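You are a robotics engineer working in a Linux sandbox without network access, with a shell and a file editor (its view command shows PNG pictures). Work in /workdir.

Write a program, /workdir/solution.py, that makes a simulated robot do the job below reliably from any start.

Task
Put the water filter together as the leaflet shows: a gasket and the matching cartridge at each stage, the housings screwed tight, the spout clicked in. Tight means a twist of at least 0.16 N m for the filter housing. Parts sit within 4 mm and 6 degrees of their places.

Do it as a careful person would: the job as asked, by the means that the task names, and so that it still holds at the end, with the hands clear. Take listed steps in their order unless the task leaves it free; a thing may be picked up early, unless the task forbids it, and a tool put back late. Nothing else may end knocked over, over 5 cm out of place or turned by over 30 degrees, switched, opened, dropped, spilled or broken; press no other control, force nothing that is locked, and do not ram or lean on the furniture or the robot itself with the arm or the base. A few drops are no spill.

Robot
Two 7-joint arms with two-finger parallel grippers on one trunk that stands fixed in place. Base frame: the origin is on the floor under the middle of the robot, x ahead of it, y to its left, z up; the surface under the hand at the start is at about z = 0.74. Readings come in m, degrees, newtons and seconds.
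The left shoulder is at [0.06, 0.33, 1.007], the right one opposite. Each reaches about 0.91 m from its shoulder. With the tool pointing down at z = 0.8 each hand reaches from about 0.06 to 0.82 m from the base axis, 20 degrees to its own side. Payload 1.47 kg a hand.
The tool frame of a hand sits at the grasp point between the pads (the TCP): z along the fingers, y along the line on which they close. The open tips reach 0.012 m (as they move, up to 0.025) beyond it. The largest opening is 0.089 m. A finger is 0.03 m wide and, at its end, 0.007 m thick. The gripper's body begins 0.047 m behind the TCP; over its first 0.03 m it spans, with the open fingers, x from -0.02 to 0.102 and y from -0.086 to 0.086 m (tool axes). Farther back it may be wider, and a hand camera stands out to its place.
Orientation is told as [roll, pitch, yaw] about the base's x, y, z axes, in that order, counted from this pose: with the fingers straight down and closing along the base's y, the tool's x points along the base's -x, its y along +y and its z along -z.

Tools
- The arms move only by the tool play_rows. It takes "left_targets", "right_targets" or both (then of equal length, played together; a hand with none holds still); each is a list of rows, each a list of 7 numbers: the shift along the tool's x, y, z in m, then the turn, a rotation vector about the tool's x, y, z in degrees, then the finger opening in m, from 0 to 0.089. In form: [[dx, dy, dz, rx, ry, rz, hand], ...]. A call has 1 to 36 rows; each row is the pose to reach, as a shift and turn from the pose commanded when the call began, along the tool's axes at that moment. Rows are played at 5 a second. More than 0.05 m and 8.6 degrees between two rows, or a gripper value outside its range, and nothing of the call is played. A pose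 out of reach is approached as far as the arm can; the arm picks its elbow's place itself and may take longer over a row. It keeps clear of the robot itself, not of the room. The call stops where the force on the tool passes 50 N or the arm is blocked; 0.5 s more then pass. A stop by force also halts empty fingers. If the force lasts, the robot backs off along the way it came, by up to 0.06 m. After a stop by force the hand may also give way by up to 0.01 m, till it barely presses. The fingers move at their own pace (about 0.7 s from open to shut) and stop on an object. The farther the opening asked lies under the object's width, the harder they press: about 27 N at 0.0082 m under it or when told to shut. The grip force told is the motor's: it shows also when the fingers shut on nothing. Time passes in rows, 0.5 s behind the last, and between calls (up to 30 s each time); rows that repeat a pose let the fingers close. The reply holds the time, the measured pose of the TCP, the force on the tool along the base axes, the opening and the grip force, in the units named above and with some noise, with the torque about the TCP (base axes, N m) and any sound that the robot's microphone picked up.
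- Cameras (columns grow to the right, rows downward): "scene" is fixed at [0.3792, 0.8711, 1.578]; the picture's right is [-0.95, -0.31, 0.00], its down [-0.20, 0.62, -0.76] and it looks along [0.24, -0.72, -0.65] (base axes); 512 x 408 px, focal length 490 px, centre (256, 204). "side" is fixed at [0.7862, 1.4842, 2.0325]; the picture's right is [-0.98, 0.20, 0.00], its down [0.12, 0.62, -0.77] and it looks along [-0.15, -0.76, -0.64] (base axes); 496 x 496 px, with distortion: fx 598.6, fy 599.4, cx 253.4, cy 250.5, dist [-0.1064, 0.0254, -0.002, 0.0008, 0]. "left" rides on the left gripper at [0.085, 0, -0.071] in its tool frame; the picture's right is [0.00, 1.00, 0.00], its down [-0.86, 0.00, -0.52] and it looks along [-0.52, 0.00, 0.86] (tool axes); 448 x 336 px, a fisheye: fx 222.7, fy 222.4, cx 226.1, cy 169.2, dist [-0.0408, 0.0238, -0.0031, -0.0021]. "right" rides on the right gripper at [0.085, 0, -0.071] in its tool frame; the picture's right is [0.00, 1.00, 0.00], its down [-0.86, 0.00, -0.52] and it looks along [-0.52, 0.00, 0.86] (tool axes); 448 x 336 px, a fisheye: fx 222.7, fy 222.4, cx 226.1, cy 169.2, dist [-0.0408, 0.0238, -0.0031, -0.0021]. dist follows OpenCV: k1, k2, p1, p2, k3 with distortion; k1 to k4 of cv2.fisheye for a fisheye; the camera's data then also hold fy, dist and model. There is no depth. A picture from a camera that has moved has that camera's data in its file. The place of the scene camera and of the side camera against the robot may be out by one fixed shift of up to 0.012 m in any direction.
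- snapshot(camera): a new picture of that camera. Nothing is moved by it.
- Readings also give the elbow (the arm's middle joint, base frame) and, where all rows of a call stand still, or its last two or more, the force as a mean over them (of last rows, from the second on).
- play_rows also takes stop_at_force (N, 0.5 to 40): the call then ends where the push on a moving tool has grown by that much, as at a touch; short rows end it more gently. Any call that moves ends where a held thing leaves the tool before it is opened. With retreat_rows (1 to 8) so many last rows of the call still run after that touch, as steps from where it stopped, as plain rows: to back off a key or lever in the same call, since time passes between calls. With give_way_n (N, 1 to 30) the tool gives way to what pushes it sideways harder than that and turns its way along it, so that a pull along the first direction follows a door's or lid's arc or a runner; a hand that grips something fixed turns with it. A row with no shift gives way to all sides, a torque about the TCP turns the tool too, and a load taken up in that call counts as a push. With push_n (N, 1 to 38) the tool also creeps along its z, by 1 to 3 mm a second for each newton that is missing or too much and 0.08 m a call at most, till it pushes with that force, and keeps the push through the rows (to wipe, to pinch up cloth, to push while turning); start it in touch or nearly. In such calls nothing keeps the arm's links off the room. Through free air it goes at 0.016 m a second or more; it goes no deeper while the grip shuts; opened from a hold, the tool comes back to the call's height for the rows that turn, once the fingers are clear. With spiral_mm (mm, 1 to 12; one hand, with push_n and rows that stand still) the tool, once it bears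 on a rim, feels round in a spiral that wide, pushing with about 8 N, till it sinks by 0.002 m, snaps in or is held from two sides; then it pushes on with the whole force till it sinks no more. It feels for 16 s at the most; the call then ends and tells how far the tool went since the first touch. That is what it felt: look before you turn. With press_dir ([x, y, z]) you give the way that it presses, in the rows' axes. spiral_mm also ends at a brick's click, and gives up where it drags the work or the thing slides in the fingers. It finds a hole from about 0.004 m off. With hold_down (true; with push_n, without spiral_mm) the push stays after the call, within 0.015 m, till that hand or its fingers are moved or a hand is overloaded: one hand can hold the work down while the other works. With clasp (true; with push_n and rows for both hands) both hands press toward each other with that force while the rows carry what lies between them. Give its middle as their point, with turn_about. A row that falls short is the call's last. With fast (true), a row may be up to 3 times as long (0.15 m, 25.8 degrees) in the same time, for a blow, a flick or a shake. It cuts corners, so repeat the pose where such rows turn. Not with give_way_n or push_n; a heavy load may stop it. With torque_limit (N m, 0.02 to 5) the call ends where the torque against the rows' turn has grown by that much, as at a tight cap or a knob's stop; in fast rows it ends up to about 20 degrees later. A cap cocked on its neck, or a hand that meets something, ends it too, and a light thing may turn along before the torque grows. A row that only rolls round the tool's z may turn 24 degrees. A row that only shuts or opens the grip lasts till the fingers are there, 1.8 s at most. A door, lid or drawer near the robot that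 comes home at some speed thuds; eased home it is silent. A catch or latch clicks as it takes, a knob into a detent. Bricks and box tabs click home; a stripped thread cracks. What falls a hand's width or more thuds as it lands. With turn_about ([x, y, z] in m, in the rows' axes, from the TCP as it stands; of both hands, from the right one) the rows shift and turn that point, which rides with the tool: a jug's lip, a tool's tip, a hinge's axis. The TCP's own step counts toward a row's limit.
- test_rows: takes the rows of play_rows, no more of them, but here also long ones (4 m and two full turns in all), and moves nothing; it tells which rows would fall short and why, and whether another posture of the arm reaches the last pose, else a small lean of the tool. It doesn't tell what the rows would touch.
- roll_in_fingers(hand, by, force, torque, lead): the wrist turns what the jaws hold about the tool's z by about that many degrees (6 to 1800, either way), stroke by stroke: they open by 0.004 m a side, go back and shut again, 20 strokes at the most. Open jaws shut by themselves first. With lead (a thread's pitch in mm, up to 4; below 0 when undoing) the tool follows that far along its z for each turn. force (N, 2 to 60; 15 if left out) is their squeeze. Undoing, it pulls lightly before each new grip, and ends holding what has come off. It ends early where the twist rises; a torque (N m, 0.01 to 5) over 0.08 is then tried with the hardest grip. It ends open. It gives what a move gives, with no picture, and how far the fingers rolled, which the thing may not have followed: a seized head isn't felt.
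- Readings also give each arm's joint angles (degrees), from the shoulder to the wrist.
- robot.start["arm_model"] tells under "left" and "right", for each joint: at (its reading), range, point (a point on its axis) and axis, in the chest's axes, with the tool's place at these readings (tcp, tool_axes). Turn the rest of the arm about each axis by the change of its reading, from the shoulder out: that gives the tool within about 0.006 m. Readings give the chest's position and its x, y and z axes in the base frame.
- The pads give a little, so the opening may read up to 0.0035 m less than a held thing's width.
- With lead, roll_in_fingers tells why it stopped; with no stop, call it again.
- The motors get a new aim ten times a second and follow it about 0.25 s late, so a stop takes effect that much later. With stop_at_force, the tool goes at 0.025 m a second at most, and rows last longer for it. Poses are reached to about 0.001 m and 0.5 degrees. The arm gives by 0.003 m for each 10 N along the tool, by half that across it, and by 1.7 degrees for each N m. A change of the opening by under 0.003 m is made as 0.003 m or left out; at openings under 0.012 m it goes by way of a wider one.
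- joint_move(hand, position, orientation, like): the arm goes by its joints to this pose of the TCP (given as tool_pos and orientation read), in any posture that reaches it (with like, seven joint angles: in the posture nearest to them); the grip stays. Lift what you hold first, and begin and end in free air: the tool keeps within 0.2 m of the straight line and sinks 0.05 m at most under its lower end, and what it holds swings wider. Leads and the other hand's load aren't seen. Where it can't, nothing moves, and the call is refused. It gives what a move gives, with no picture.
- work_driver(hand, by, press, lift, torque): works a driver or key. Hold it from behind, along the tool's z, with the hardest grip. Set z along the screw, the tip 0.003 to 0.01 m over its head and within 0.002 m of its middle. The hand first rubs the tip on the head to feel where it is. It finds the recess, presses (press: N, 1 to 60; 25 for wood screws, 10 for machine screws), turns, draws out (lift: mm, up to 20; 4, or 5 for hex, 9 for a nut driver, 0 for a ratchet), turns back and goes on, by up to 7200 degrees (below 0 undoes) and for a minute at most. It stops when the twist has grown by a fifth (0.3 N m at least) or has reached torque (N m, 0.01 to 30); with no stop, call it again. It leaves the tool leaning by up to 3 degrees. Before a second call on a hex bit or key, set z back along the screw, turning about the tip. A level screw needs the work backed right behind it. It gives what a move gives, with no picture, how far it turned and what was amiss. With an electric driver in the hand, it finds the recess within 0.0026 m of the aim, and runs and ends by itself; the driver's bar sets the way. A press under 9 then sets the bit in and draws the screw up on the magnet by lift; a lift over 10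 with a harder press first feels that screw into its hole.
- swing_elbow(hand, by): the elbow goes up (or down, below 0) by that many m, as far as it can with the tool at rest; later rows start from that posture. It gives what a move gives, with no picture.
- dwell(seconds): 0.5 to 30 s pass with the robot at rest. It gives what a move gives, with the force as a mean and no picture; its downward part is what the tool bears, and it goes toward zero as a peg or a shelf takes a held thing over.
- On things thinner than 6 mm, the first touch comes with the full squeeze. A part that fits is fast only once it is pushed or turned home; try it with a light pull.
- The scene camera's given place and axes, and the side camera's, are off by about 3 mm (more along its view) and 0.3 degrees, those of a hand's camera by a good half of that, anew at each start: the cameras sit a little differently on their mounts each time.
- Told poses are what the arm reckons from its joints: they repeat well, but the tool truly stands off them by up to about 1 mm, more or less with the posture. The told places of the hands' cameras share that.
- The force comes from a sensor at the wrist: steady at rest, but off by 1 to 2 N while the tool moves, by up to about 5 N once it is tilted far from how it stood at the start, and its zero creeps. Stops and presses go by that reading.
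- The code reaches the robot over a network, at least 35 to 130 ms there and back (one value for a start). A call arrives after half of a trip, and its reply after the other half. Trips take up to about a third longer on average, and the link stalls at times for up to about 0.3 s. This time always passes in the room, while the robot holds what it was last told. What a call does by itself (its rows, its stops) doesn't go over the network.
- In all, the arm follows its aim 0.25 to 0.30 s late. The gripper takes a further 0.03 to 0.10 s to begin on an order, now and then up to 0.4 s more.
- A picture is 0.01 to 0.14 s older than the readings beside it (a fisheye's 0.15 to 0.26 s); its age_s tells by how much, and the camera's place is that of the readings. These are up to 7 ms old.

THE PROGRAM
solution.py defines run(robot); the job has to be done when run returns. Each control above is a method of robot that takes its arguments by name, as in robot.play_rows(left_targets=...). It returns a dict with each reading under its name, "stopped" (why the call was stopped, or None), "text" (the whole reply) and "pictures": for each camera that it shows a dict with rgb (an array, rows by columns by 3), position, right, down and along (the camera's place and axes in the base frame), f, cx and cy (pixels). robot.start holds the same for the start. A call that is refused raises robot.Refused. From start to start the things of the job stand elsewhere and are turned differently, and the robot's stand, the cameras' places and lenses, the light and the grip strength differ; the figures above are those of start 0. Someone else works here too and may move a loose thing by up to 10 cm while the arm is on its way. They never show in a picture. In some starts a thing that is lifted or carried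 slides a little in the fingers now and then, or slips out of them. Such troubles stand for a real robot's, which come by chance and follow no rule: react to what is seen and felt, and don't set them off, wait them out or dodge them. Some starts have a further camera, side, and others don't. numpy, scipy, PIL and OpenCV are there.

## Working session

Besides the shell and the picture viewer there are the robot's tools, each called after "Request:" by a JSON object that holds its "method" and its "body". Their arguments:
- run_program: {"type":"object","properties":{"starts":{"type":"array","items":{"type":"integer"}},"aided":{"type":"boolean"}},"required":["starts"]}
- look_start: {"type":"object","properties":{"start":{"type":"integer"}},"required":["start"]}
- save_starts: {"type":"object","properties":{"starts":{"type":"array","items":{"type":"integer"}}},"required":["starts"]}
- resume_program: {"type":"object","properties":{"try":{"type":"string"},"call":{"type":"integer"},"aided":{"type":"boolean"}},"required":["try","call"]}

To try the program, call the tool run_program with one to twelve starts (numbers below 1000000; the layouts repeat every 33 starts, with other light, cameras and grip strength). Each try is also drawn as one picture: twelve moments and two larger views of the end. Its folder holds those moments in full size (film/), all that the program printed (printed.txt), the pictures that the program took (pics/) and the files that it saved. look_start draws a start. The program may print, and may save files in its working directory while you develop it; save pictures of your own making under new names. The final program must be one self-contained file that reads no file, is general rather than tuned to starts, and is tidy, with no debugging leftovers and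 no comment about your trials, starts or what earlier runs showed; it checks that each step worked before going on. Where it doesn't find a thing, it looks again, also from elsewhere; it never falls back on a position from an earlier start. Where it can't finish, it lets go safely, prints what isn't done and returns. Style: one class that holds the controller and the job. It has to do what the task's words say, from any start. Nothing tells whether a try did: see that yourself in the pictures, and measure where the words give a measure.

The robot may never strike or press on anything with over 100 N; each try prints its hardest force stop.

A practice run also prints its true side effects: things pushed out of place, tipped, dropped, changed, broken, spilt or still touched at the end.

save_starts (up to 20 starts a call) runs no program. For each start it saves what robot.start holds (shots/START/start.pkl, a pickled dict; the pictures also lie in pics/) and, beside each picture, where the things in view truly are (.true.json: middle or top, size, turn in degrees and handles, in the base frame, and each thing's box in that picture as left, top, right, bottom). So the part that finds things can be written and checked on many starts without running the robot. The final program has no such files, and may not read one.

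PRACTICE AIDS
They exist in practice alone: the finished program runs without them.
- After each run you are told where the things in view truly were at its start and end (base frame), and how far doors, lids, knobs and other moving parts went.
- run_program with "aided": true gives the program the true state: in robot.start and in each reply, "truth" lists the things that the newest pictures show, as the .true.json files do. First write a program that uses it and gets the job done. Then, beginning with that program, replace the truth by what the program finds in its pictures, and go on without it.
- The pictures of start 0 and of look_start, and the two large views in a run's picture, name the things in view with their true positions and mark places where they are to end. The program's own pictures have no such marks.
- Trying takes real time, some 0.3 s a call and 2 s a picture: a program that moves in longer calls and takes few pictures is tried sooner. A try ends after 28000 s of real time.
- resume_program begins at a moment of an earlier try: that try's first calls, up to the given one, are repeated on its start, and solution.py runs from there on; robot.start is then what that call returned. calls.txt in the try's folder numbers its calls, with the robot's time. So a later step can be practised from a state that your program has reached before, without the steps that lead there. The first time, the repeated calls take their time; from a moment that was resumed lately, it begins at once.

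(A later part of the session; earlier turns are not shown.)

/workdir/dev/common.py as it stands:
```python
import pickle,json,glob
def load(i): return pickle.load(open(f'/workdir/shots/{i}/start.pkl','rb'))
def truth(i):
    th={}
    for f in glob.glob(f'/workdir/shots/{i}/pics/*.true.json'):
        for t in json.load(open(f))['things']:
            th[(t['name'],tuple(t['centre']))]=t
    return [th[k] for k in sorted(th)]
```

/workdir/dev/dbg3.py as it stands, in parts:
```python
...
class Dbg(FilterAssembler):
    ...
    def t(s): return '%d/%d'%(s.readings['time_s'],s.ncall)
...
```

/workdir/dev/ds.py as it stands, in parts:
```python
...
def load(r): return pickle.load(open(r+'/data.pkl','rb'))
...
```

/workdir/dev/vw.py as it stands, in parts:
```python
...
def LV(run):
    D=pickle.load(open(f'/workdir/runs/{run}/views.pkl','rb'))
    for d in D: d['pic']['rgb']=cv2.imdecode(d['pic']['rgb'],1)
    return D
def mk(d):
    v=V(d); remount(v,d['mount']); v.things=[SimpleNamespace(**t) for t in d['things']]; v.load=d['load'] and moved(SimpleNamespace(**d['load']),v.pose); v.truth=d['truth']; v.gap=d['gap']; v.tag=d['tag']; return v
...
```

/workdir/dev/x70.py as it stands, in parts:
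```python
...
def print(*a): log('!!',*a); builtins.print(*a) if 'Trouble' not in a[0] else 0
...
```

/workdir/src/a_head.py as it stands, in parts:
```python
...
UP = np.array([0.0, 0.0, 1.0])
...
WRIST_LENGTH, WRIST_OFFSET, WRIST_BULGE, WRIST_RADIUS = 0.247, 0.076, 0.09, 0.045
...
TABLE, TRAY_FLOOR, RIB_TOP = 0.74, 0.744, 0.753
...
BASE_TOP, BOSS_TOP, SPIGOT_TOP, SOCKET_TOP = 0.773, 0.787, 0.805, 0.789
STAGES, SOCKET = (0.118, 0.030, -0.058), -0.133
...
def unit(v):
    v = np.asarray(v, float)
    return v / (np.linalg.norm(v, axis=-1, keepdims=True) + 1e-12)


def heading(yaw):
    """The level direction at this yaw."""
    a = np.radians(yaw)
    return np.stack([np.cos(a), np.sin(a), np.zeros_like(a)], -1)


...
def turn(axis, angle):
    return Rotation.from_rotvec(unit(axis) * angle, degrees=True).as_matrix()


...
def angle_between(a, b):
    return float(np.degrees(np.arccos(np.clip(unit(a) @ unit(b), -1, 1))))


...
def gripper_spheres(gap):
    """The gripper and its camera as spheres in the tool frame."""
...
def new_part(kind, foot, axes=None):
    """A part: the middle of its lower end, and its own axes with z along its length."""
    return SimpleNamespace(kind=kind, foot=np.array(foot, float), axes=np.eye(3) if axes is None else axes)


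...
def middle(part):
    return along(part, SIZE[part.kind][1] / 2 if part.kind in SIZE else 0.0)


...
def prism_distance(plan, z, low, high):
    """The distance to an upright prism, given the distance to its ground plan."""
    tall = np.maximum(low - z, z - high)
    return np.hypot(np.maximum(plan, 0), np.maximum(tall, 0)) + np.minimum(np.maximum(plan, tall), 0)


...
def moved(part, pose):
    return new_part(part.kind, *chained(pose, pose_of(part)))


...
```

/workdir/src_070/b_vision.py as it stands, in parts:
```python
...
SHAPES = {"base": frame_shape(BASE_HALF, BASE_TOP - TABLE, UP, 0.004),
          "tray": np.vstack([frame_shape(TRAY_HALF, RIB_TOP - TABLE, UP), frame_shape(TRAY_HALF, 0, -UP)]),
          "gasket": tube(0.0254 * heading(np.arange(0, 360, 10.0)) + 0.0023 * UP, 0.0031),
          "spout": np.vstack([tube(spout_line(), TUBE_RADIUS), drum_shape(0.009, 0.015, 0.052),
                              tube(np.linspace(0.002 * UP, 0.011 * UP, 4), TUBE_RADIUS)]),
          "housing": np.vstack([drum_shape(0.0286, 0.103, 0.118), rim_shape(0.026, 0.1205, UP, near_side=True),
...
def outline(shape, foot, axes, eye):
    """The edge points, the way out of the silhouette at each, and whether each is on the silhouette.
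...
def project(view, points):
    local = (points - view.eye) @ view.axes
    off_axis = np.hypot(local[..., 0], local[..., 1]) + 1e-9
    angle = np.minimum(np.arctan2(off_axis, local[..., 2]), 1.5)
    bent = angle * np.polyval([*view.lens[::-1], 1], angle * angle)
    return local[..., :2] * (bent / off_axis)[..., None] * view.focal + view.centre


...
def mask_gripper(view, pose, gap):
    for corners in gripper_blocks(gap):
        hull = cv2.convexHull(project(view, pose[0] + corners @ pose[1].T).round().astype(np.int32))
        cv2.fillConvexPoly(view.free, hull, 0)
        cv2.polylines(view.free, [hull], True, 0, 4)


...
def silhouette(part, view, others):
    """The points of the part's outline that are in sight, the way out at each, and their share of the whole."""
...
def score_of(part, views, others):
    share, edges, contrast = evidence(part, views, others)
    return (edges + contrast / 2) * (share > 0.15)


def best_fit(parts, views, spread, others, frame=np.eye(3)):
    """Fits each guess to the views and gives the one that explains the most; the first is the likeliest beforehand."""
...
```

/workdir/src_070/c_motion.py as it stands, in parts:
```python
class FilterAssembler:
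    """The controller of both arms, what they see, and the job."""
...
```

```bash
cd /workdir/runs; for n in 384 391 392 381; do echo == $n; sed -n '/fit_spout/,$p' 072_start$n/log.txt | sed -e 's/  */ /g' | awk '/SET DOWN/{b=""} {b=b"\n"$0} /not where it was|go into its socket/{ if (b ~ /SET DOWN/) print b; b=""}' | grep -vE "base OK|tray OK|scan" | sed -e 's/ gap.*lean/ lean/' | cut -c1-150 | awk '/lower to/{k++; if (k>3) {last=$0; skipped++; next}} !/lower to/{if (skipped) {print "   ...",skipped; print last}; k=0; skipped=0} {print}' | head -50; done
```

```text
== 384

 436/280 SET DOWN
 fit_load v54 1 1 score 0.67 tilt 0.2
 fit_load v54 5 5 score 0.71 tilt 1.0
 in hand change True [-2.4 0.6 -2.0] [-0.1 1. 0.2]
 466/299 lower to [775.0] got [642.0 -135.0 794.7] F [-0.6, -1.0, 0.8] lean 61 twist 357
 474/305 lower to [781.0] got [643.6 -143.1 781.6] F [0.3, -1.8, 0.0] lean 60 twist 358
 476/306 lower to [769.0] got [643.6 -143.5 774.1] F [-0.5, -1.0, 0.9] lean 60 twist 357
 484/311 SWING from right J[146, 13, -135, 147, -24, -21, -151] [574.5 -163.5 1040.7] [ 0.8 0.2 -0.5]
 487/312 STRAIGHTEN right J[59, 17, -42, 150, -4, -44, -165] J[-2, -33, -10, 134, -6, 78, -143]
 v55 spout OK 1 ev 0.94 0.61 0.47 sc 0.85 [643.5 -143.7 867.6] tilt 0.8
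 v56 spout OK 1 ev 0.94 0.53 0.57 sc 0.81 [644.2 -144.3 867.6] tilt 0.7
 502/325 grip right spout lean 0 twist 266 gap 0.0087 27.8 miss [0.2 -0.4 0.3] Fz 0.5
 HOLD at [-12.0 0.0 172.0] closing [-0. -1. 0.] fingers [ 0. 0. -1.]
 DROP [646.6 -157.2 815.3]
!! Trouble: dropped.
 v59 spout NO 2 ev 0.94 0.21 -0.03 sc 0.20 [644.7 -143.3 866.3] tilt 1.1
 v63 spout NO 4 ev 0.99 0.28 0.22 sc 0.39 [551.4 -212.8 792.5] tilt 73.8
 v63 spout NO 4 ev 0.99 0.29 0.09 sc 0.34 [540.4 -210.0 797.1] tilt 80.3
 v63 spout NO 4 ev 0.84 0.41 0.08 sc 0.45 [624.7 -199.5 762.7] tilt 105.1
 v63 spout NO 4 ev 0.99 0.31 0.23 sc 0.42 [555.0 -204.2 796.9] tilt 80.8
 v63 spout NO 4 ev 0.83 0.42 0.12 sc 0.48 [623.9 -207.4 757.5] tilt 100.0
 v63 spout NO 4 ev 0.90 0.40 0.14 sc 0.48 [609.4 -206.2 764.4] tilt 101.2
 v63 spout NO 4 ev 0.92 0.43 0.14 sc 0.50 [613.4 -212.1 758.5] tilt 95.8
 v63 spout NO 4 ev 0.99 0.32 0.12 sc 0.38 [815.2 -210.9 761.4] tilt 78.7
 v63 spout NO 4 ev 0.99 0.34 0.22 sc 0.45 [562.1 -193.9 800.8] tilt 90.2
 v63 spout NO 4 ev 0.99 0.26 0.32 sc 0.42 [586.1 -180.5 801.3] tilt 84.8
 v63 spout NO 4 ev 0.87 0.34 0.30 sc 0.49 [634.4 -214.9 755.9] tilt 97.3
 v63 spout NO 4 ev 0.72 0.36 0.20 sc 0.46 [604.1 -93.9 754.8] tilt 99.6
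 565/359 SWING from right J[-102, 59, 127, 127, -48, 89, -141] [438.6 -353.7 1039.8] [ 0.1 -0. -1. ]
 569/360 STRAIGHTEN right J[-76, 53, 98, 108, -57, 79, -146] J[-2, -33, -10, 134, -5, 78, -144]
 v67 spout OK 4 ev 0.98 0.44 0.41 sc 0.65 [830.5 -206.8 761.2] tilt 108.8
 v67 spout OK 4 ev 0.99 0.29 0.42 sc 0.50 [593.6 -277.6 750.3] tilt 92.6
 v68 spout NO 1 ev 0.99 0.27 0.38 sc 0.46 [593.6 -278.3 750.3] tilt 92.6
!! Trouble: the spout is not where it was.

 644/405 SET DOWN
 fit_load v79 1 1 score 0.67 tilt 0.7
 fit_load v79 5 5 score 0.71 tilt 1.4
 in hand change True [-3.2 0.3 0.1] [-0.2 1.3 0.2]
 675/424 lower to [775.0] got [641.2 -134.2 790.4] F [-0.9, -0.3, 0.5] lean 61 twist 357
 683/430 lower to [781.0] got [643.6 -143.0 788.3] F [-0.7, -0.9, -0.1] lean 61 twist 357
 691/436 lower to [781.0] got [646.3 -141.7 788.9] F [-0.7, -0.8, 1.1] lean 61 twist 357
   ... 7
 735/467 lower to [769.0] got [641.6 -140.0 773.0] F [-0.4, -1.2, 0.8] lean 61 twist 357
 742/472 SWING from right J[142, 15, -131, 148, -25, -22, -148] [569.2 -159.6 1040.1] [ 0.9 0.2 -0.5]
 746/473 STRAIGHTEN right J[62, 20, -44, 151, -2, -46, -163] J[-2, -33, -10, 134, -5, 78, -143]
 v80 spout NO 1 ev 0.94 0.28 0.05 sc 0.31 [641.5 -141.2 866.6] tilt 0.3
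!! Trouble: the spout is not where it was.
== 391

 537/352 SET DOWN
 fit_load v68 1 1 score 0.81 tilt 1.3
 fit_load v68 5 5 score 0.83 tilt 1.3
 in hand change True [1.0 -1.5 -0.8] [ 0.1 1.1 -0.6]
 565/370 lower to [775.0] got [641.5 -137.4 787.2] F [1.0, 0.5, 1.3] lean 76 twist 357
 571/374 lower to [781.0] got [645.9 -145.1 788.8] F [1.3, 1.1, 0.5] lean 76 twist 358
 578/380 lower to [781.0] got [647.2 -144.1 788.9] F [1.8, 1.0, 0.4] lean 76 twist 358
   ... 7
 626/416 lower to [769.0] got [640.2 -144.1 773.1] F [1.7, 1.3, 1.0] lean 76 twist 358
 633/421 SWING from right J[110, 4, -90, 154, 3, -50, -175] [562.6 -165.4 1039.9] [ 0.9 0.3 -0.2]
 636/422 STRAIGHTEN right J[49, 42, -31, 147, 4, -78, -157] J[-2, -33, -10, 134, -6, 78, -143]
 v69 spout NO 1 ev 0.94 0.35 0.05 sc 0.38 [641.6 -143.4 866.6] tilt 0.9
!! Trouble: the spout is not where it was.

 710/466 SET DOWN
 fit_load v83 1 1 score 0.39 tilt 2.8
 fit_load v83 7 17 score 0.64 tilt 10.4
 fit_load v83 5 5 score 0.56 tilt 9.0
 in hand change True [11.2 -1.0 -20.0] [ 0. 9. -0.4]
 743/483 lower to [775.0] got [642.9 -138.2 780.5] F [2.3, 0.9, 0.9] lean 98 twist 360
 747/486 lower to [781.0] got [644.8 -144.6 788.8] F [2.4, 1.3, 1.0] lean 99 twist 359
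 755/492 lower to [781.0] got [646.6 -147.0 780.0] F [1.5, -1.2, 1.1] lean 99 twist 360
 758/493 play_rows ['the right wrist leant on something, up to 56 N']
 758/493 play_rows STOP stopped in row 6 (right hand): the arm was blocked (hand on something outside); the commanded pose is now the measured one
 758/493 lower to [769.0] got [641.7 -148.4 788.0] F [3.9, 1.3, 0.8] lean 99 twist 360
 765/498 SWING from right J[81, 60, -73, 146, 12, -82, -125] [575.7 -165.5 1039.8] [1. 0.3 0.2]
 769/499 STRAIGHTEN right J[65, 76, -45, 133, 32, -93, -131] J[-2, -33, -11, 134, -6, 78, -143]
 v84 spout NO 1 ev 0.99 0.40 0.15 sc 0.48 [641.4 -149.2 881.5] tilt 1.2
!! Trouble: the spout is not where it was.
== 392

 373/239 SET DOWN
 382/243 travel ok right [626.2 -152.2 926.9] [ 0.8 0.2 -0.5] tw 358 lag 1.2 cannot 1 J[29, 18, -11, 139, 0, -37, -176]
 fit_load v50 1 1 score 0.63 tilt 1.5
 fit_load v50 7 17 score 0.82 tilt 3.9
 fit_load v50 5 5 score 0.82 tilt 4.0
 in hand change True [-7.5 -0.4 8.9] [ 0.1 -3.9 -0.3]
 412/260 lower to [775.0] got [637.9 -139.8 788.3] F [0.0, -0.7, -0.3] lean 56 twist 357
 419/266 lower to [781.0] got [641.0 -147.4 789.1] F [0.3, -0.4, -0.4] lean 56 twist 358
 427/272 lower to [781.0] got [645.4 -145.7 788.7] F [0.5, -0.6, 0.2] lean 56 twist 358
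   ... 5
 457/294 lower to [769.0] got [643.2 -145.2 773.1] F [0.1, -0.6, 0.0] lean 56 twist 358
 464/299 SWING from right J[166, 10, -159, 141, -52, -12, -130] [574.2 -165.5 1039.4] [ 0.8 0.2 -0.6]
 468/300 STRAIGHTEN right J[55, 13, -39, 149, -7, -36, -166] J[-2, -33, -11, 134, -6, 78, -143]
 v51 spout NO 1 ev 0.94 0.34 0.01 sc 0.34 [642.0 -144.5 866.6] tilt 0.4
!! Trouble: the spout is not where it was.
== 381

 573/357 SET DOWN
 fit_load v72 1 1 score 0.46 tilt 1.8
 fit_load v72 7 17 score 0.68 tilt 10.3
 fit_load v72 5 5 score 0.58 tilt 2.6
 in hand change True [-6.4 1.3 7.7] [-0.4 -2.7 0.4]
 610/377 lower to [775.0] got [641.6 -186.6 781.9] F [-0.1, 0.9, 1.2] lean 57 twist 15
 617/382 lower to [781.0] got [647.1 -192.2 788.8] F [-0.6, 0.8, 1.3] lean 57 twist 15
 625/388 lower to [781.0] got [649.8 -191.0 788.8] F [-0.3, 0.7, 1.3] lean 58 twist 15
   ... 25
 813/527 lower to [781.0] got [641.8 -197.9 787.9] F [-0.4, 0.5, 1.8] lean 58 twist 17
!! Trouble: the spout doesn't go into its socket.

 815/528 SET DOWN
 815/558 TRAVEL FAILED right [625.1 -194.0 917.9] [ 0.8 -0. -0.5] tw 348 lag 0.4 cannot 30 J[19, 5, -7, 127, 116, 19, 51]
 fit_load v75 1 1 score 0.41 tilt 3.8
 fit_load v75 7 17 score 0.75 tilt 9.3
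 fit_load v75 5 5 score 0.83 tilt 10.4
 in hand change False [-2.8 3.0 30.0] [ -0.9 -10.4 0.6]
 848/575 lower to [775.0] got [642.1 -185.5 787.9] F [0.0, 0.9, 1.1] lean 47 twist 17
 856/581 lower to [781.0] got [647.1 -192.9 788.8] F [-0.4, 0.8, 1.5] lean 47 twist 18
 864/587 lower to [781.0] got [649.4 -191.1 788.7] F [-0.5, 0.6, 1.7] lean 47 twist 18
   ... 4
 887/603 lower to [769.0] got [647.2 -193.0 773.1] F [-0.4, 0.5, 1.2] lean 47 twist 18
 v76 spout NO 1 ev 0.94 0.29 0.02 sc 0.30 [646.0 -192.9 866.6] tilt 0.6
!! Trouble: the spout is not where it was.

 949/642 SET DOWN
 949/642 TRAVEL FAILED right [540.2 -17.0 795.9] [ 0. 0. -1.] tw 327 lag 0.4 cannot 0 J[11, 52, -3, 60, 0, 69, 5]
 949/642 TRAVEL FAILED right [540.2 -97.0 795.9] [ 0. 0. -1.] tw 335 lag 0.4 cannot 0 J[11, 52, -3, 60, 0, 69, 5]
 949/642 TRAVEL FAILED right [540.2 63.0 795.9] [ 0. 0. -1.] tw 321 lag 0.4 cannot 0 J[11, 52, -3, 60, 0, 69, 5]
 971/646 lower to [791.4] got [638.3 -166.9 824.4] F [0.1, 0.0, -0.1] lean 3 twist 342
 v86 spout NO 1 ev 0.99 0.29 -0.10 sc 0.24 [547.4 -166.4 797.1] tilt 107.0
!! Trouble: the spout is not where it was.
```

```bash
cd /workdir; cat dev/vw.py | head -40; python3 dev/vw.py 4 072_start384:79,80,82,83 072_start391:68,69,83,84 072_start392:50,51,53,54
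```

```text
import sys,glob,pickle; sys.path.insert(0,'/workdir/dev')
from pv import *
def LV(run):
    D=pickle.load(open(f'/workdir/runs/{run}/views.pkl','rb'))
    for d in D: d['pic']['rgb']=cv2.imdecode(d['pic']['rgb'],1)
    return D
def mk(d):
    v=V(d); remount(v,d['mount']); v.things=[SimpleNamespace(**t) for t in d['things']]; v.load=d['load'] and moved(SimpleNamespace(**d['load']),v.pose); v.truth=d['truth']; v.gap=d['gap']; v.tag=d['tag']; return v
if __name__=='__main__':
    ims=[];tags=[]
    for a in sys.argv[2:]:
        run,idx=a.split(':'); D=LV(run)
        for i in eval('['+idx+']'):
            v=mk(D[i]); ims.append(draw(v,[v.load] if v.load and 'd' in sys.argv[1] else [],2)); tags.append(f'{run[4:]} v{i} {D[i]["tag"][:14]}')
    n=int(sys.argv[1][0]); mont(ims,n,'/workdir/view/v1.png',min(1,1900/n/896),tags)
```

View /workdir/view/v1.png

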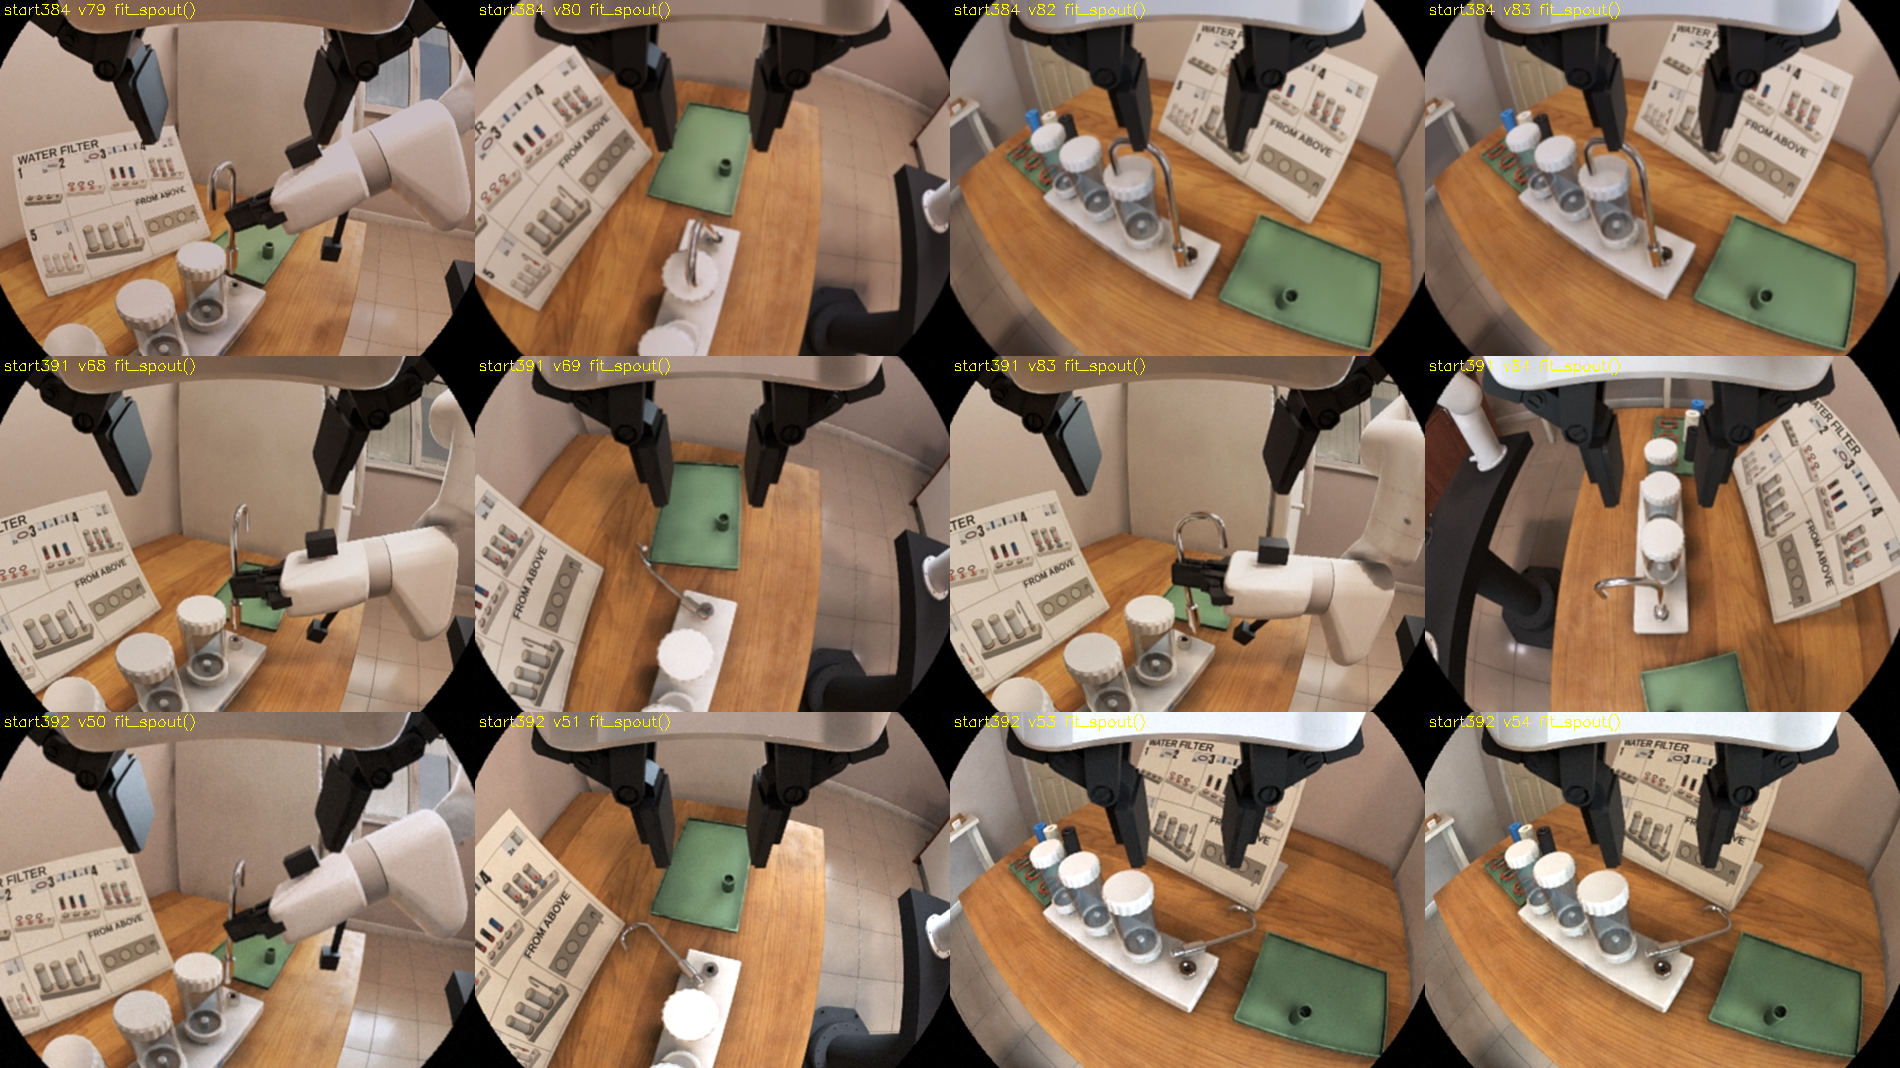

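```bash
cd /workdir/runs; grep -H "leant" 04[5-9]*/log.txt 0[5-7]*/log.txt | cut -c1-150; cd ../dev; cat > q42.py <<'E'
from vw import *
import re
def cases():
    for run in sorted(glob.glob('/workdir/runs/072_*')):
        D=LV(run.split('/')[-1])
        for i,d in enumerate(D):
            if d['oload'] and d['oload']['kind']=='spout' and D[i-1]['load']:
                l=SimpleNamespace(**D[i-1]['load'])
                if angle_between(l.axes[:,2],-UP)>35:
                    a,b=mk(D[i-1]),mk(d); mask_gripper(b,a.pose,a.gap); yield run[-3:],i,l,[a,b]
def fit(l,V,swings,spins,spread,slides=(0,-0.006,0.006,-0.012,0.012)):
    p,F=V[0].pose; pads,across=p+0.012*F[:,2],F[:,1]
    parts=[moved(new_part('spout',l.foot,l.axes@turn(UP,sp)),(pads+sw@(p-pads-sl*UP),sw@F)) for sl in slides for sw in [turn(across,s) for s in swings] for sp in spins]
    side=unit(np.cross(across,parts[0].axes[:,2]))
    q=best_fit(parts,V,spread,V[0].things,np.c_[side,across,np.cross(side,across)]); return q,np.c_[side,across,np.cross(side,across)]
if __name__=='__main__':
    ims=[];tags=[]
    for run,i,l,V in cases():
        a,G=fit(l,V,(0,-3,3,-7,7),[0],(0.0025,0.0007,0.003,0.7,2.5,0.5))
        b,_=fit(l,V,(0,-4,4,-8,8,-13,13),[0,-15,15],(0.003,0.002,0.003,3,3,10),(0,-0.008,0.008))
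        rot=np.degrees(Rotation.from_matrix(b.axes@a.axes.T).as_rotvec())@G
        print(run,i,'old %.2f'%score_of(a,V,V[0].things),[round(score_of(a,[v],v.things),2) for v in V],'new %.2f'%score_of(b,V,V[0].things),[round(score_of(b,[v],v.things),2) for v in V],'foot diff',(1000*(b.foot-a.foot)@G).round(1),'rot',rot.round(1),flush=True)
E
time python3 -W ignore q42.py
```

```text
045_start307/log.txt:   748/453 joint_move ['the right forearm leant on something, up to 20 N']
045_start307/log.txt:   750/455 play_rows ['the right forearm leant on something, up to 60 N']
072_start391/log.txt:   758/493 play_rows ['the right wrist leant on something, up to 56 N']
381 59 old 0.78 [np.float64(0.82), np.float64(0.75)] new 0.80 [np.float64(0.87), np.float64(0.75)] foot diff [-0.  -0.2 -0. ] rot [-0.3 -0.1  0.9]
381 72 old 0.59 [np.float64(0.74), np.float64(0.49)] new 0.74 [np.float64(0.63), np.float64(0.84)] foot diff [ 14.2  -0.3 -10.6] rot [-0.3 -5.  -0.6]
381 75 old 0.68 [np.float64(0.65), np.float64(0.71)] new 0.53 [np.float64(0.49), np.float64(0.54)] foot diff [-11.   -1.   -1.1] rot [-0.3  4.4 -1.6]
381 97 old 0.79 [np.float64(0.88), np.float64(0.75)] new 0.83 [np.float64(0.75), np.float64(0.85)] foot diff [-7.6 -0.3 -0.1] rot [-0.2  3.4 -5.1]
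384 54 old 0.71 [np.float64(0.56), np.float64(0.8)] new 0.76 [np.float64(0.62), np.float64(0.84)] foot diff [ 1.4 -0.4 -4.6] rot [-0.5 -0.7 -4.3]
384 79 old 0.65 [np.float64(0.56), np.float64(0.7)] new 0.77 [np.float64(0.72), np.float64(0.79)] foot diff [-1.3  1.2  3.1] rot [ 1.   0.9 -3.4]
385 50 old 0.87 [np.float64(0.71), np.float64(0.96)] new 0.79 [np.float64(0.74), np.float64(0.81)] foot diff [ 0.5 -0.1  0.2] rot [-0.5 -1.4  4. ]
385 64 old 0.71 [np.float64(0.79), np.float64(0.67)] new 0.74 [np.float64(0.77), np.float64(0.72)] foot diff [-0.1  0.   0.1] rot [-0.   0.1  1.8]
386 50 old 0.80 [np.float64(0.88), np.float64(0.74)] new 0.73 [np.float64(0.81), np.float64(0.68)] foot diff [ 1.2 -0.4  0.2] rot [-0.8 -1.8  5. ]
386 64 old 0.78 [np.float64(0.72), np.float64(0.82)] new 0.78 [np.float64(0.72), np.float64(0.82)] foot diff [-0.2  0.2 -0. ] rot [0.2 0.2 0.6]
389 54 old 0.73 [np.float64(0.71), np.float64(0.73)] new 0.73 [np.float64(0.64), np.float64(0.78)] foot diff [ 0.3 -0.9  0.1] rot [-0.9 -0.3  4.3]
389 72 old 0.67 [np.float64(0.77), np.float64(0.61)] new 0.69 [np.float64(0.74), np.float64(0.65)] foot diff [ 0.2 -0.1 -0.1] rot [-0.2 -0.5 -1.4]
391 54 old 0.67 [np.float64(0.56), np.float64(0.72)] new 0.73 [np.float64(0.52), np.float64(0.82)] foot diff [ 0.5 -2.6  2.9] rot [-1.2  0.1 -1.4]
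391 68 old 0.83 [np.float64(0.81), np.float64(0.83)] new 0.79 [np.float64(0.77), np.float64(0.79)] foot diff [ 0.3 -0.5  0.1] rot [-0.5 -0.2  0.3]
391 83 old 0.55 [np.float64(0.54), np.float64(0.55)] new 0.61 [np.float64(0.66), np.float64(0.58)] foot diff [-1.8  0.5  4.7] rot [ 0.   1.4 -3.2]
392 50 old 0.82 [np.float64(0.75), np.float64(0.86)] new 0.78 [np.float64(0.75), np.float64(0.79)] foot diff [ 1.8 -0.1 -0.3] rot [-1.4 -2.3 13. ]
392 63 old 0.89 [np.float64(0.78), np.float64(0.94)] new 0.83 [np.float64(0.77), np.float64(0.85)] foot diff [ 1.1 -1.9  3.1] rot [-0.8 -1.1  2. ]
392 76 old 0.77 [np.float64(0.7), np.float64(0.81)] new 0.75 [np.float64(0.68), np.float64(0.79)] foot diff [-0.1 -0.3 -0.1] rot [-0.1 -0.1  0.5]
393 54 old 0.76 [np.float64(0.68), np.float64(0.79)] new 0.79 [np.float64(0.63), np.float64(0.85)] foot diff [-6.2 -0.4 -0.6] rot [-0.5  3.  -6.6]
393 68 old 0.74 [np.float64(0.72), np.float64(0.74)] new 0.77 [np.float64(0.76), np.float64(0.77)] foot diff [ 0.6 -0.4  0. ] rot [-0.5 -0.1 -0.7]
400 53 old 0.90 [np.float64(0.93), np.float64(0.88)] new 0.83 [np.float64(0.82), np.float64(0.83)] foot diff [-0.6  1.5 -0.4] rot [ 0.9  0.4 -0.7]
400 67 old 0.80 [np.float64(0.78), np.float64(0.81)] new 0.85 [np.float64(0.84), np.float64(0.84)] foot diff [-0.4  0.1 -0.3] rot [ 0.2 -0.6  2.5]
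real	1m16.783s
user	1m16.722s
sys	0m0.216s
```

```bash
cd /workdir/dev; cat > q43.py <<'E'
from q42 import *
ims=[];tags=[]
for run,i,l,V in cases():
    if (run,i) in (('384',79),('391',68),('392',50),('400',53)):
        a,G=fit(l,V,(0,-3,3,-7,7),[0],(0.0025,0.0007,0.003,0.7,2.5,0.5))
        for v in V:
            c=project(v,middle(a)-0.02*UP); k=4; im=cv2.resize(np.clip(v.rgb[...,::-1],0,255).astype(np.uint8),None,fx=k,fy=k,interpolation=cv2.INTER_CUBIC)
            base=[t for t in v.things if t.kind=='base'][0]
            ring=base.foot+(np.array([0,SOCKET,SOCKET_TOP-TABLE])+0.012*heading(np.arange(0,360,30.)))@base.axes.T
            for P,col in ((silhouette(a,v,())[0] if 0 else outline(SHAPES['spout'],a.foot,a.axes,v.eye)[0][outline(SHAPES['spout'],a.foot,a.axes,v.eye)[2]],(0,255,0)),(ring,(0,0,255))):
                for q in (project(v,P)+0.5)*k: cv2.circle(im,tuple(int(x) for x in q),1,col,-1)
            im=cv2.copyMakeBorder(im,600,600,600,600,0); x,y=(c*k+600).astype(int); ims.append(im[y-420:y+420,x-230:x+230])
cv2.imwrite('../view/v1.png',np.vstack([np.hstack(ims[:4]),np.hstack(ims[4:])]))
E
python3 -W ignore q43.py; cd ../runs; for n in 381 384 385 386 389 391 392 393 400; do sed -n '/fit_spout/,$p' 072_start$n/log.txt | awk -v n=$n '/lower to \[775/{t=$8; k=0} /lower to \[781/{k++; if(k==1){x=$6;y=$7}} /lower to \[769/{print n,"touch",t,"tries",k,x,y,"->",$6,$7,$8,$(NF-2)}'; done | awk '$NF>30' | tr -d '[]'
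```

```text
381 touch 790.1 tries 1 645.3 -194.3 -> 645.9 -194.7 774.6 74
381 touch 787.9 tries 5 647.1 -192.9 -> 647.2 -193.0 773.1 47
381 touch 788.5 tries 1 645.2 -194.8 -> 645.4 -194.8 776.8 73
384 touch 794.7 tries 1 643.6 -143.1 -> 643.6 -143.5 774.1 60
384 touch 790.4 tries 8 643.6 -143.0 -> 641.6 -140.0 773.0 61
385 touch 790.0 tries 1 644.3 -146.7 -> 644.6 -145.8 774.3 57
385 touch 788.1 tries 1 645.6 -145.0 -> 645.8 -144.9 774.1 61
386 touch 790.2 tries 1 644.9 -146.1 -> 645.6 -145.9 774.2 74
386 touch 787.6 tries 1 647.7 -144.8 -> 648.2 -145.2 774.2 74
389 touch 790.0 tries 1 644.2 -144.8 -> 644.5 -144.3 774.3 60
389 touch 789.5 tries 1 644.4 -144.7 -> 644.9 -144.5 774.2 75
391 touch 793.3 tries 1 644.4 -145.7 -> 645.3 -146.1 774.3 60
391 touch 787.2 tries 8 645.9 -145.1 -> 640.2 -144.1 773.1 76
391 touch 780.5 tries 2 644.8 -144.6 -> 641.7 -148.4 788.0 99
392 touch 788.3 tries 6 641.0 -147.4 -> 643.2 -145.2 773.1 56
392 touch 788.8 tries 3 642.2 -147.7 -> 645.5 -146.8 774.0 89
392 touch 792.3 tries 1 643.8 -147.8 -> 644.2 -147.4 774.4 74
393 touch 790.5 tries 2 641.9 -146.4 -> 643.6 -146.0 776.5 74
393 touch 790.6 tries 1 643.0 -146.4 -> 643.3 -146.1 774.1 74
400 touch 792.4 tries 1 644.9 -45.7 -> 645.4 -45.9 774.1 91
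400 touch 788.9 tries 1 645.3 -46.3 -> 645.3 -46.1 774.4 92
```

View /workdir/view/v1.png

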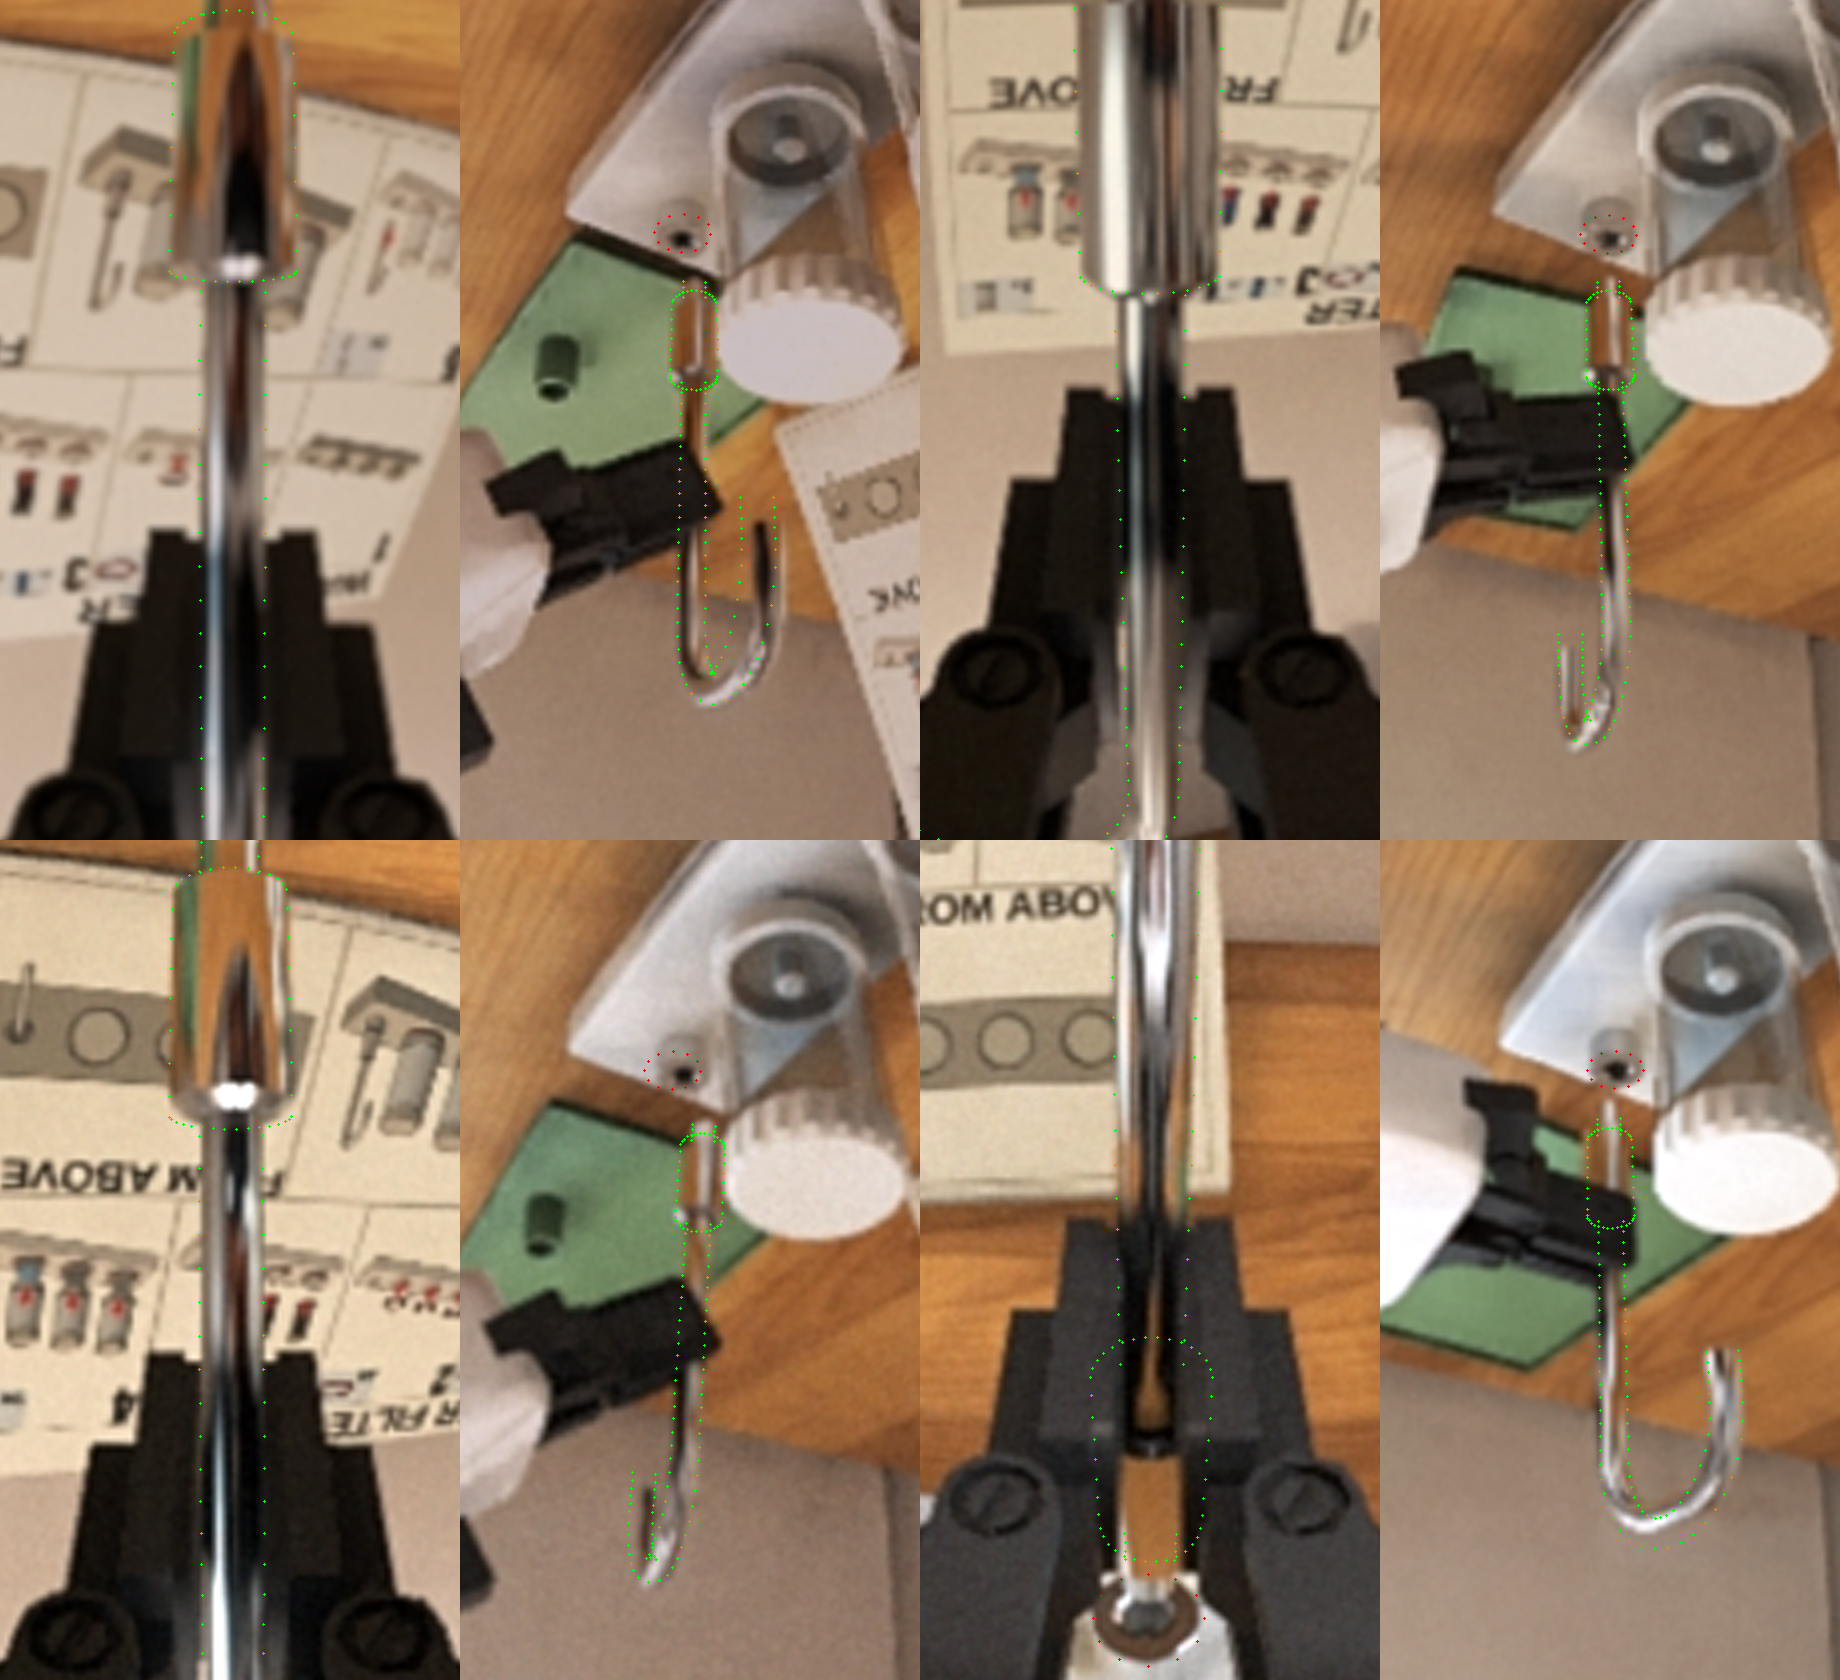

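```bash
cd /workdir/dev; cat > q44.py <<'E'
import sys; sys.argv=sys.argv[:1]
from mock import *
import pickle
from scipy.spatial.transform import Rotation as R
def fk(m,J):
    P=np.array(m['point'])+[0,0,1.007]; A=np.array(m['axis']); t=np.array(m['tcp'])+[0,0,1.007]; T=np.array(m['tool_axes']).T
    for i in range(7):
        r=R.from_rotvec(A[i]*(J[i]-m['at'][i]),degrees=True).as_matrix(); c=P[i].copy()
        P[i+1:]=(P[i+1:]-c)@r.T+c; A[i+1:]=A[i+1:]@r.T; t=r@(t-c)+c; T=r@T
    return P,A,t,T
W=FilterAssembler.wrist
for n in (381,389,393,400,386,391,392,385,388,384):
    tr,am=pickle.load(open(f'../runs/072_start{n}/trace.pkl','rb')); tm=tr[-1][6]
    def fr(P): return prism_distance(np.hypot(np.maximum(0.51-P[...,0],0),np.maximum(P[...,1]-tm+0.575,0))+np.minimum(np.maximum(0.51-P[...,0],P[...,1]-tm+0.575),0),P[...,2],0,2)
    best={}
    def upd(k,d,info):
        if k not in best or d<best[k][0]: best[k]=(d,info)
    for t,tag,name,J,(p,F),gap,_,el,force,poses in tr:
        P,A,tt,T=fk(am['right'],J)
        inw=W('right',p,F[:,2])[1]
        for s in (1,-1):
            q=P[5]+s*0.07*A[5]; upd('j6%+d'%s,fr(q),(t,q-[0,tm,0]))
        seg=np.linspace(P[3],P[5],12); d=fr(seg); upd('forearm',d.min(),(t,seg[d.argmin()]-[0,tm,0]))
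        for pp,FF in [(p,F)]+(poses or []):
            g=gripper_spheres(gap); Q=pp+g[:,:3]@FF.T; d=fr(Q)-g[:,3]; upd('grip',d.min(),(t,Q[d.argmin()]-[0,tm,0]))
            inw=W('right',pp,FF[:,2])[1]; j=pp-WRIST_LENGTH*FF[:,2]+WRIST_OFFSET*inw; w=j-WRIST_BULGE*np.cross(FF[:,2],inw); upd('bulge',fr(w)-0.045,(t,w-[0,tm,0]))
    print(n,' | '.join('%s %d %s %s'%(k,1000*d,i[0],i[1]) for k,(d,i) in best.items()))
E
python3 -W ignore q44.py | sed -e 's/  */ /g'; cd ../runs; for r in 057 059 060 070; do for d in ${r}_start*; do sed -n '/fit_spout/,$p' $d/log.txt | awk '/lower to \[775/{k=0} /lower to \[781/{k++} /lower to \[769/{printf "%d(%s) ",k,$8}' | tr -d ']'; done; done
```

```text
381 j6+1 167 217/134 [ 0.52 -0.407 1.066] | j6-1 121 259/157 [ 0.631 -0.454 1.15 ] | forearm 184 259/157 [ 0.662 -0.391 1.15 ] | grip 39 217/134 [ 0.581 -0.526 0.868] | bulge 33 257/156 [ 0.638 -0.496 1.15 ]
389 j6+1 74 1/2 [ 0.44 -0.548 1.313] | j6-1 82 225/134 [ 0.623 -0.493 1.079] | forearm 115 1/2 [ 0.395 -0.602 1.313] | grip -2 1/2 [ 0.49 -0.651 1.162] | bulge 4 225/134 [ 0.625 -0.525 1.079]
393 j6+1 232 265/176 [ 0.503 -0.342 0.955] | j6-1 101 265/176 [ 0.476 -0.48 0.958] | forearm 165 265/176 [ 0.489 -0.411 0.956] | grip 50 265/176 [ 0.627 -0.515 0.834] | bulge 41 265/176 [ 0.471 -0.497 0.957]
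400 j6+1 232 242/164 [ 0.636 -0.343 1.007] | j6-1 99 242/164 [ 0.664 -0.476 1.04 ] | forearm 161 242/164 [ 0.501 -0.414 1.08 ] | grip 46 615/427 [ 0.462 -0.528 1.119] | bulge 31 95/62 [ 0.491 -0.501 1.274]
386 j6+1 186 1/2 [ 0.354 -0.472 1.315] | j6-1 122 213/132 [ 0.584 -0.453 1.153] | forearm 189 213/132 [ 0.604 -0.385 1.152] | grip 32 235/146 [ 0.52 -0.522 0.93 ] | bulge 28 235/146 [ 0.582 -0.502 1.094]
391 j6+1 188 2/2 [ 0.355 -0.469 1.251] | j6-1 81 242/157 [ 0.656 -0.494 1.15 ] | forearm 150 242/157 [ 0.666 -0.424 1.15 ] | grip 56 242/157 [ 0.734 -0.508 0.969] | bulge 19 242/157 [ 0.651 -0.511 1.151]
392 j6+1 147 209/133 [ 0.529 -0.428 1.069] | j6-1 165 631/408 [ 0.544 -0.409 1.251] | forearm 194 214/139 [ 0.511 -0.381 1.014] | grip 56 201/126 [ 0.561 -0.509 0.936] | bulge 50 216/140 [ 0.438 -0.512 0.886]
385 j6+1 187 1/2 [ 0.353 -0.472 1.249] | j6-1 118 158/98 [ 0.489 -0.459 1.209] | forearm 183 158/98 [ 0.509 -0.392 1.212] | grip 60 6/4 [ 0.447 -0.544 1.078] | bulge 38 162/105 [ 0.508 -0.492 1.115]
388 j6+1 186 1/2 [ 0.36 -0.464 1.257] | j6-1 97 170/98 [ 0.508 -0.477 1.209] | forearm 165 170/98 [ 0.527 -0.41 1.212] | grip 56 180/108 [ 0.645 -0.509 0.916] | bulge 24 180/108 [ 0.529 -0.506 1.082]
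384 j6+1 186 1/2 [ 0.355 -0.47 1.334] | j6-1 114 104/63 [ 0.583 -0.461 1.186] | forearm 174 1141/675 [ 0.43 -0.419 1.206] | grip 61 6/4 [ 0.446 -0.543 1.149] | bulge 30 104/63 [ 0.59 -0.499 1.177]
1(774.3) 1(774.0) 1(774.4) 1(774.1) 1(774.2) 1(774.3) 1(774.0) 1(774.3) 1(774.5) 1(774.1) 1(774.5) 1(774.3) 1(774.4) 1(774.4) 1(774.2) 1(774.2) 1(774.3) 1(774.4) 1(774.5) 1(774.2) 1(774.1) 1(774.3) 1(774.3) 1(774.4) 1(774.2) 1(774.3) 1(774.3) 1(774.3) 1(774.4) 1(774.2) 1(774.3) 1(774.5) 1(774.3) 1(774.1) 1(774.2) 1(774.4) 1(774.2) 1(774.4) 1(774.4) 1(774.2) 1(774.4) 16(773.3) 1(774.3) 1(774.4) 1(774.5) 1(774.4) 
```

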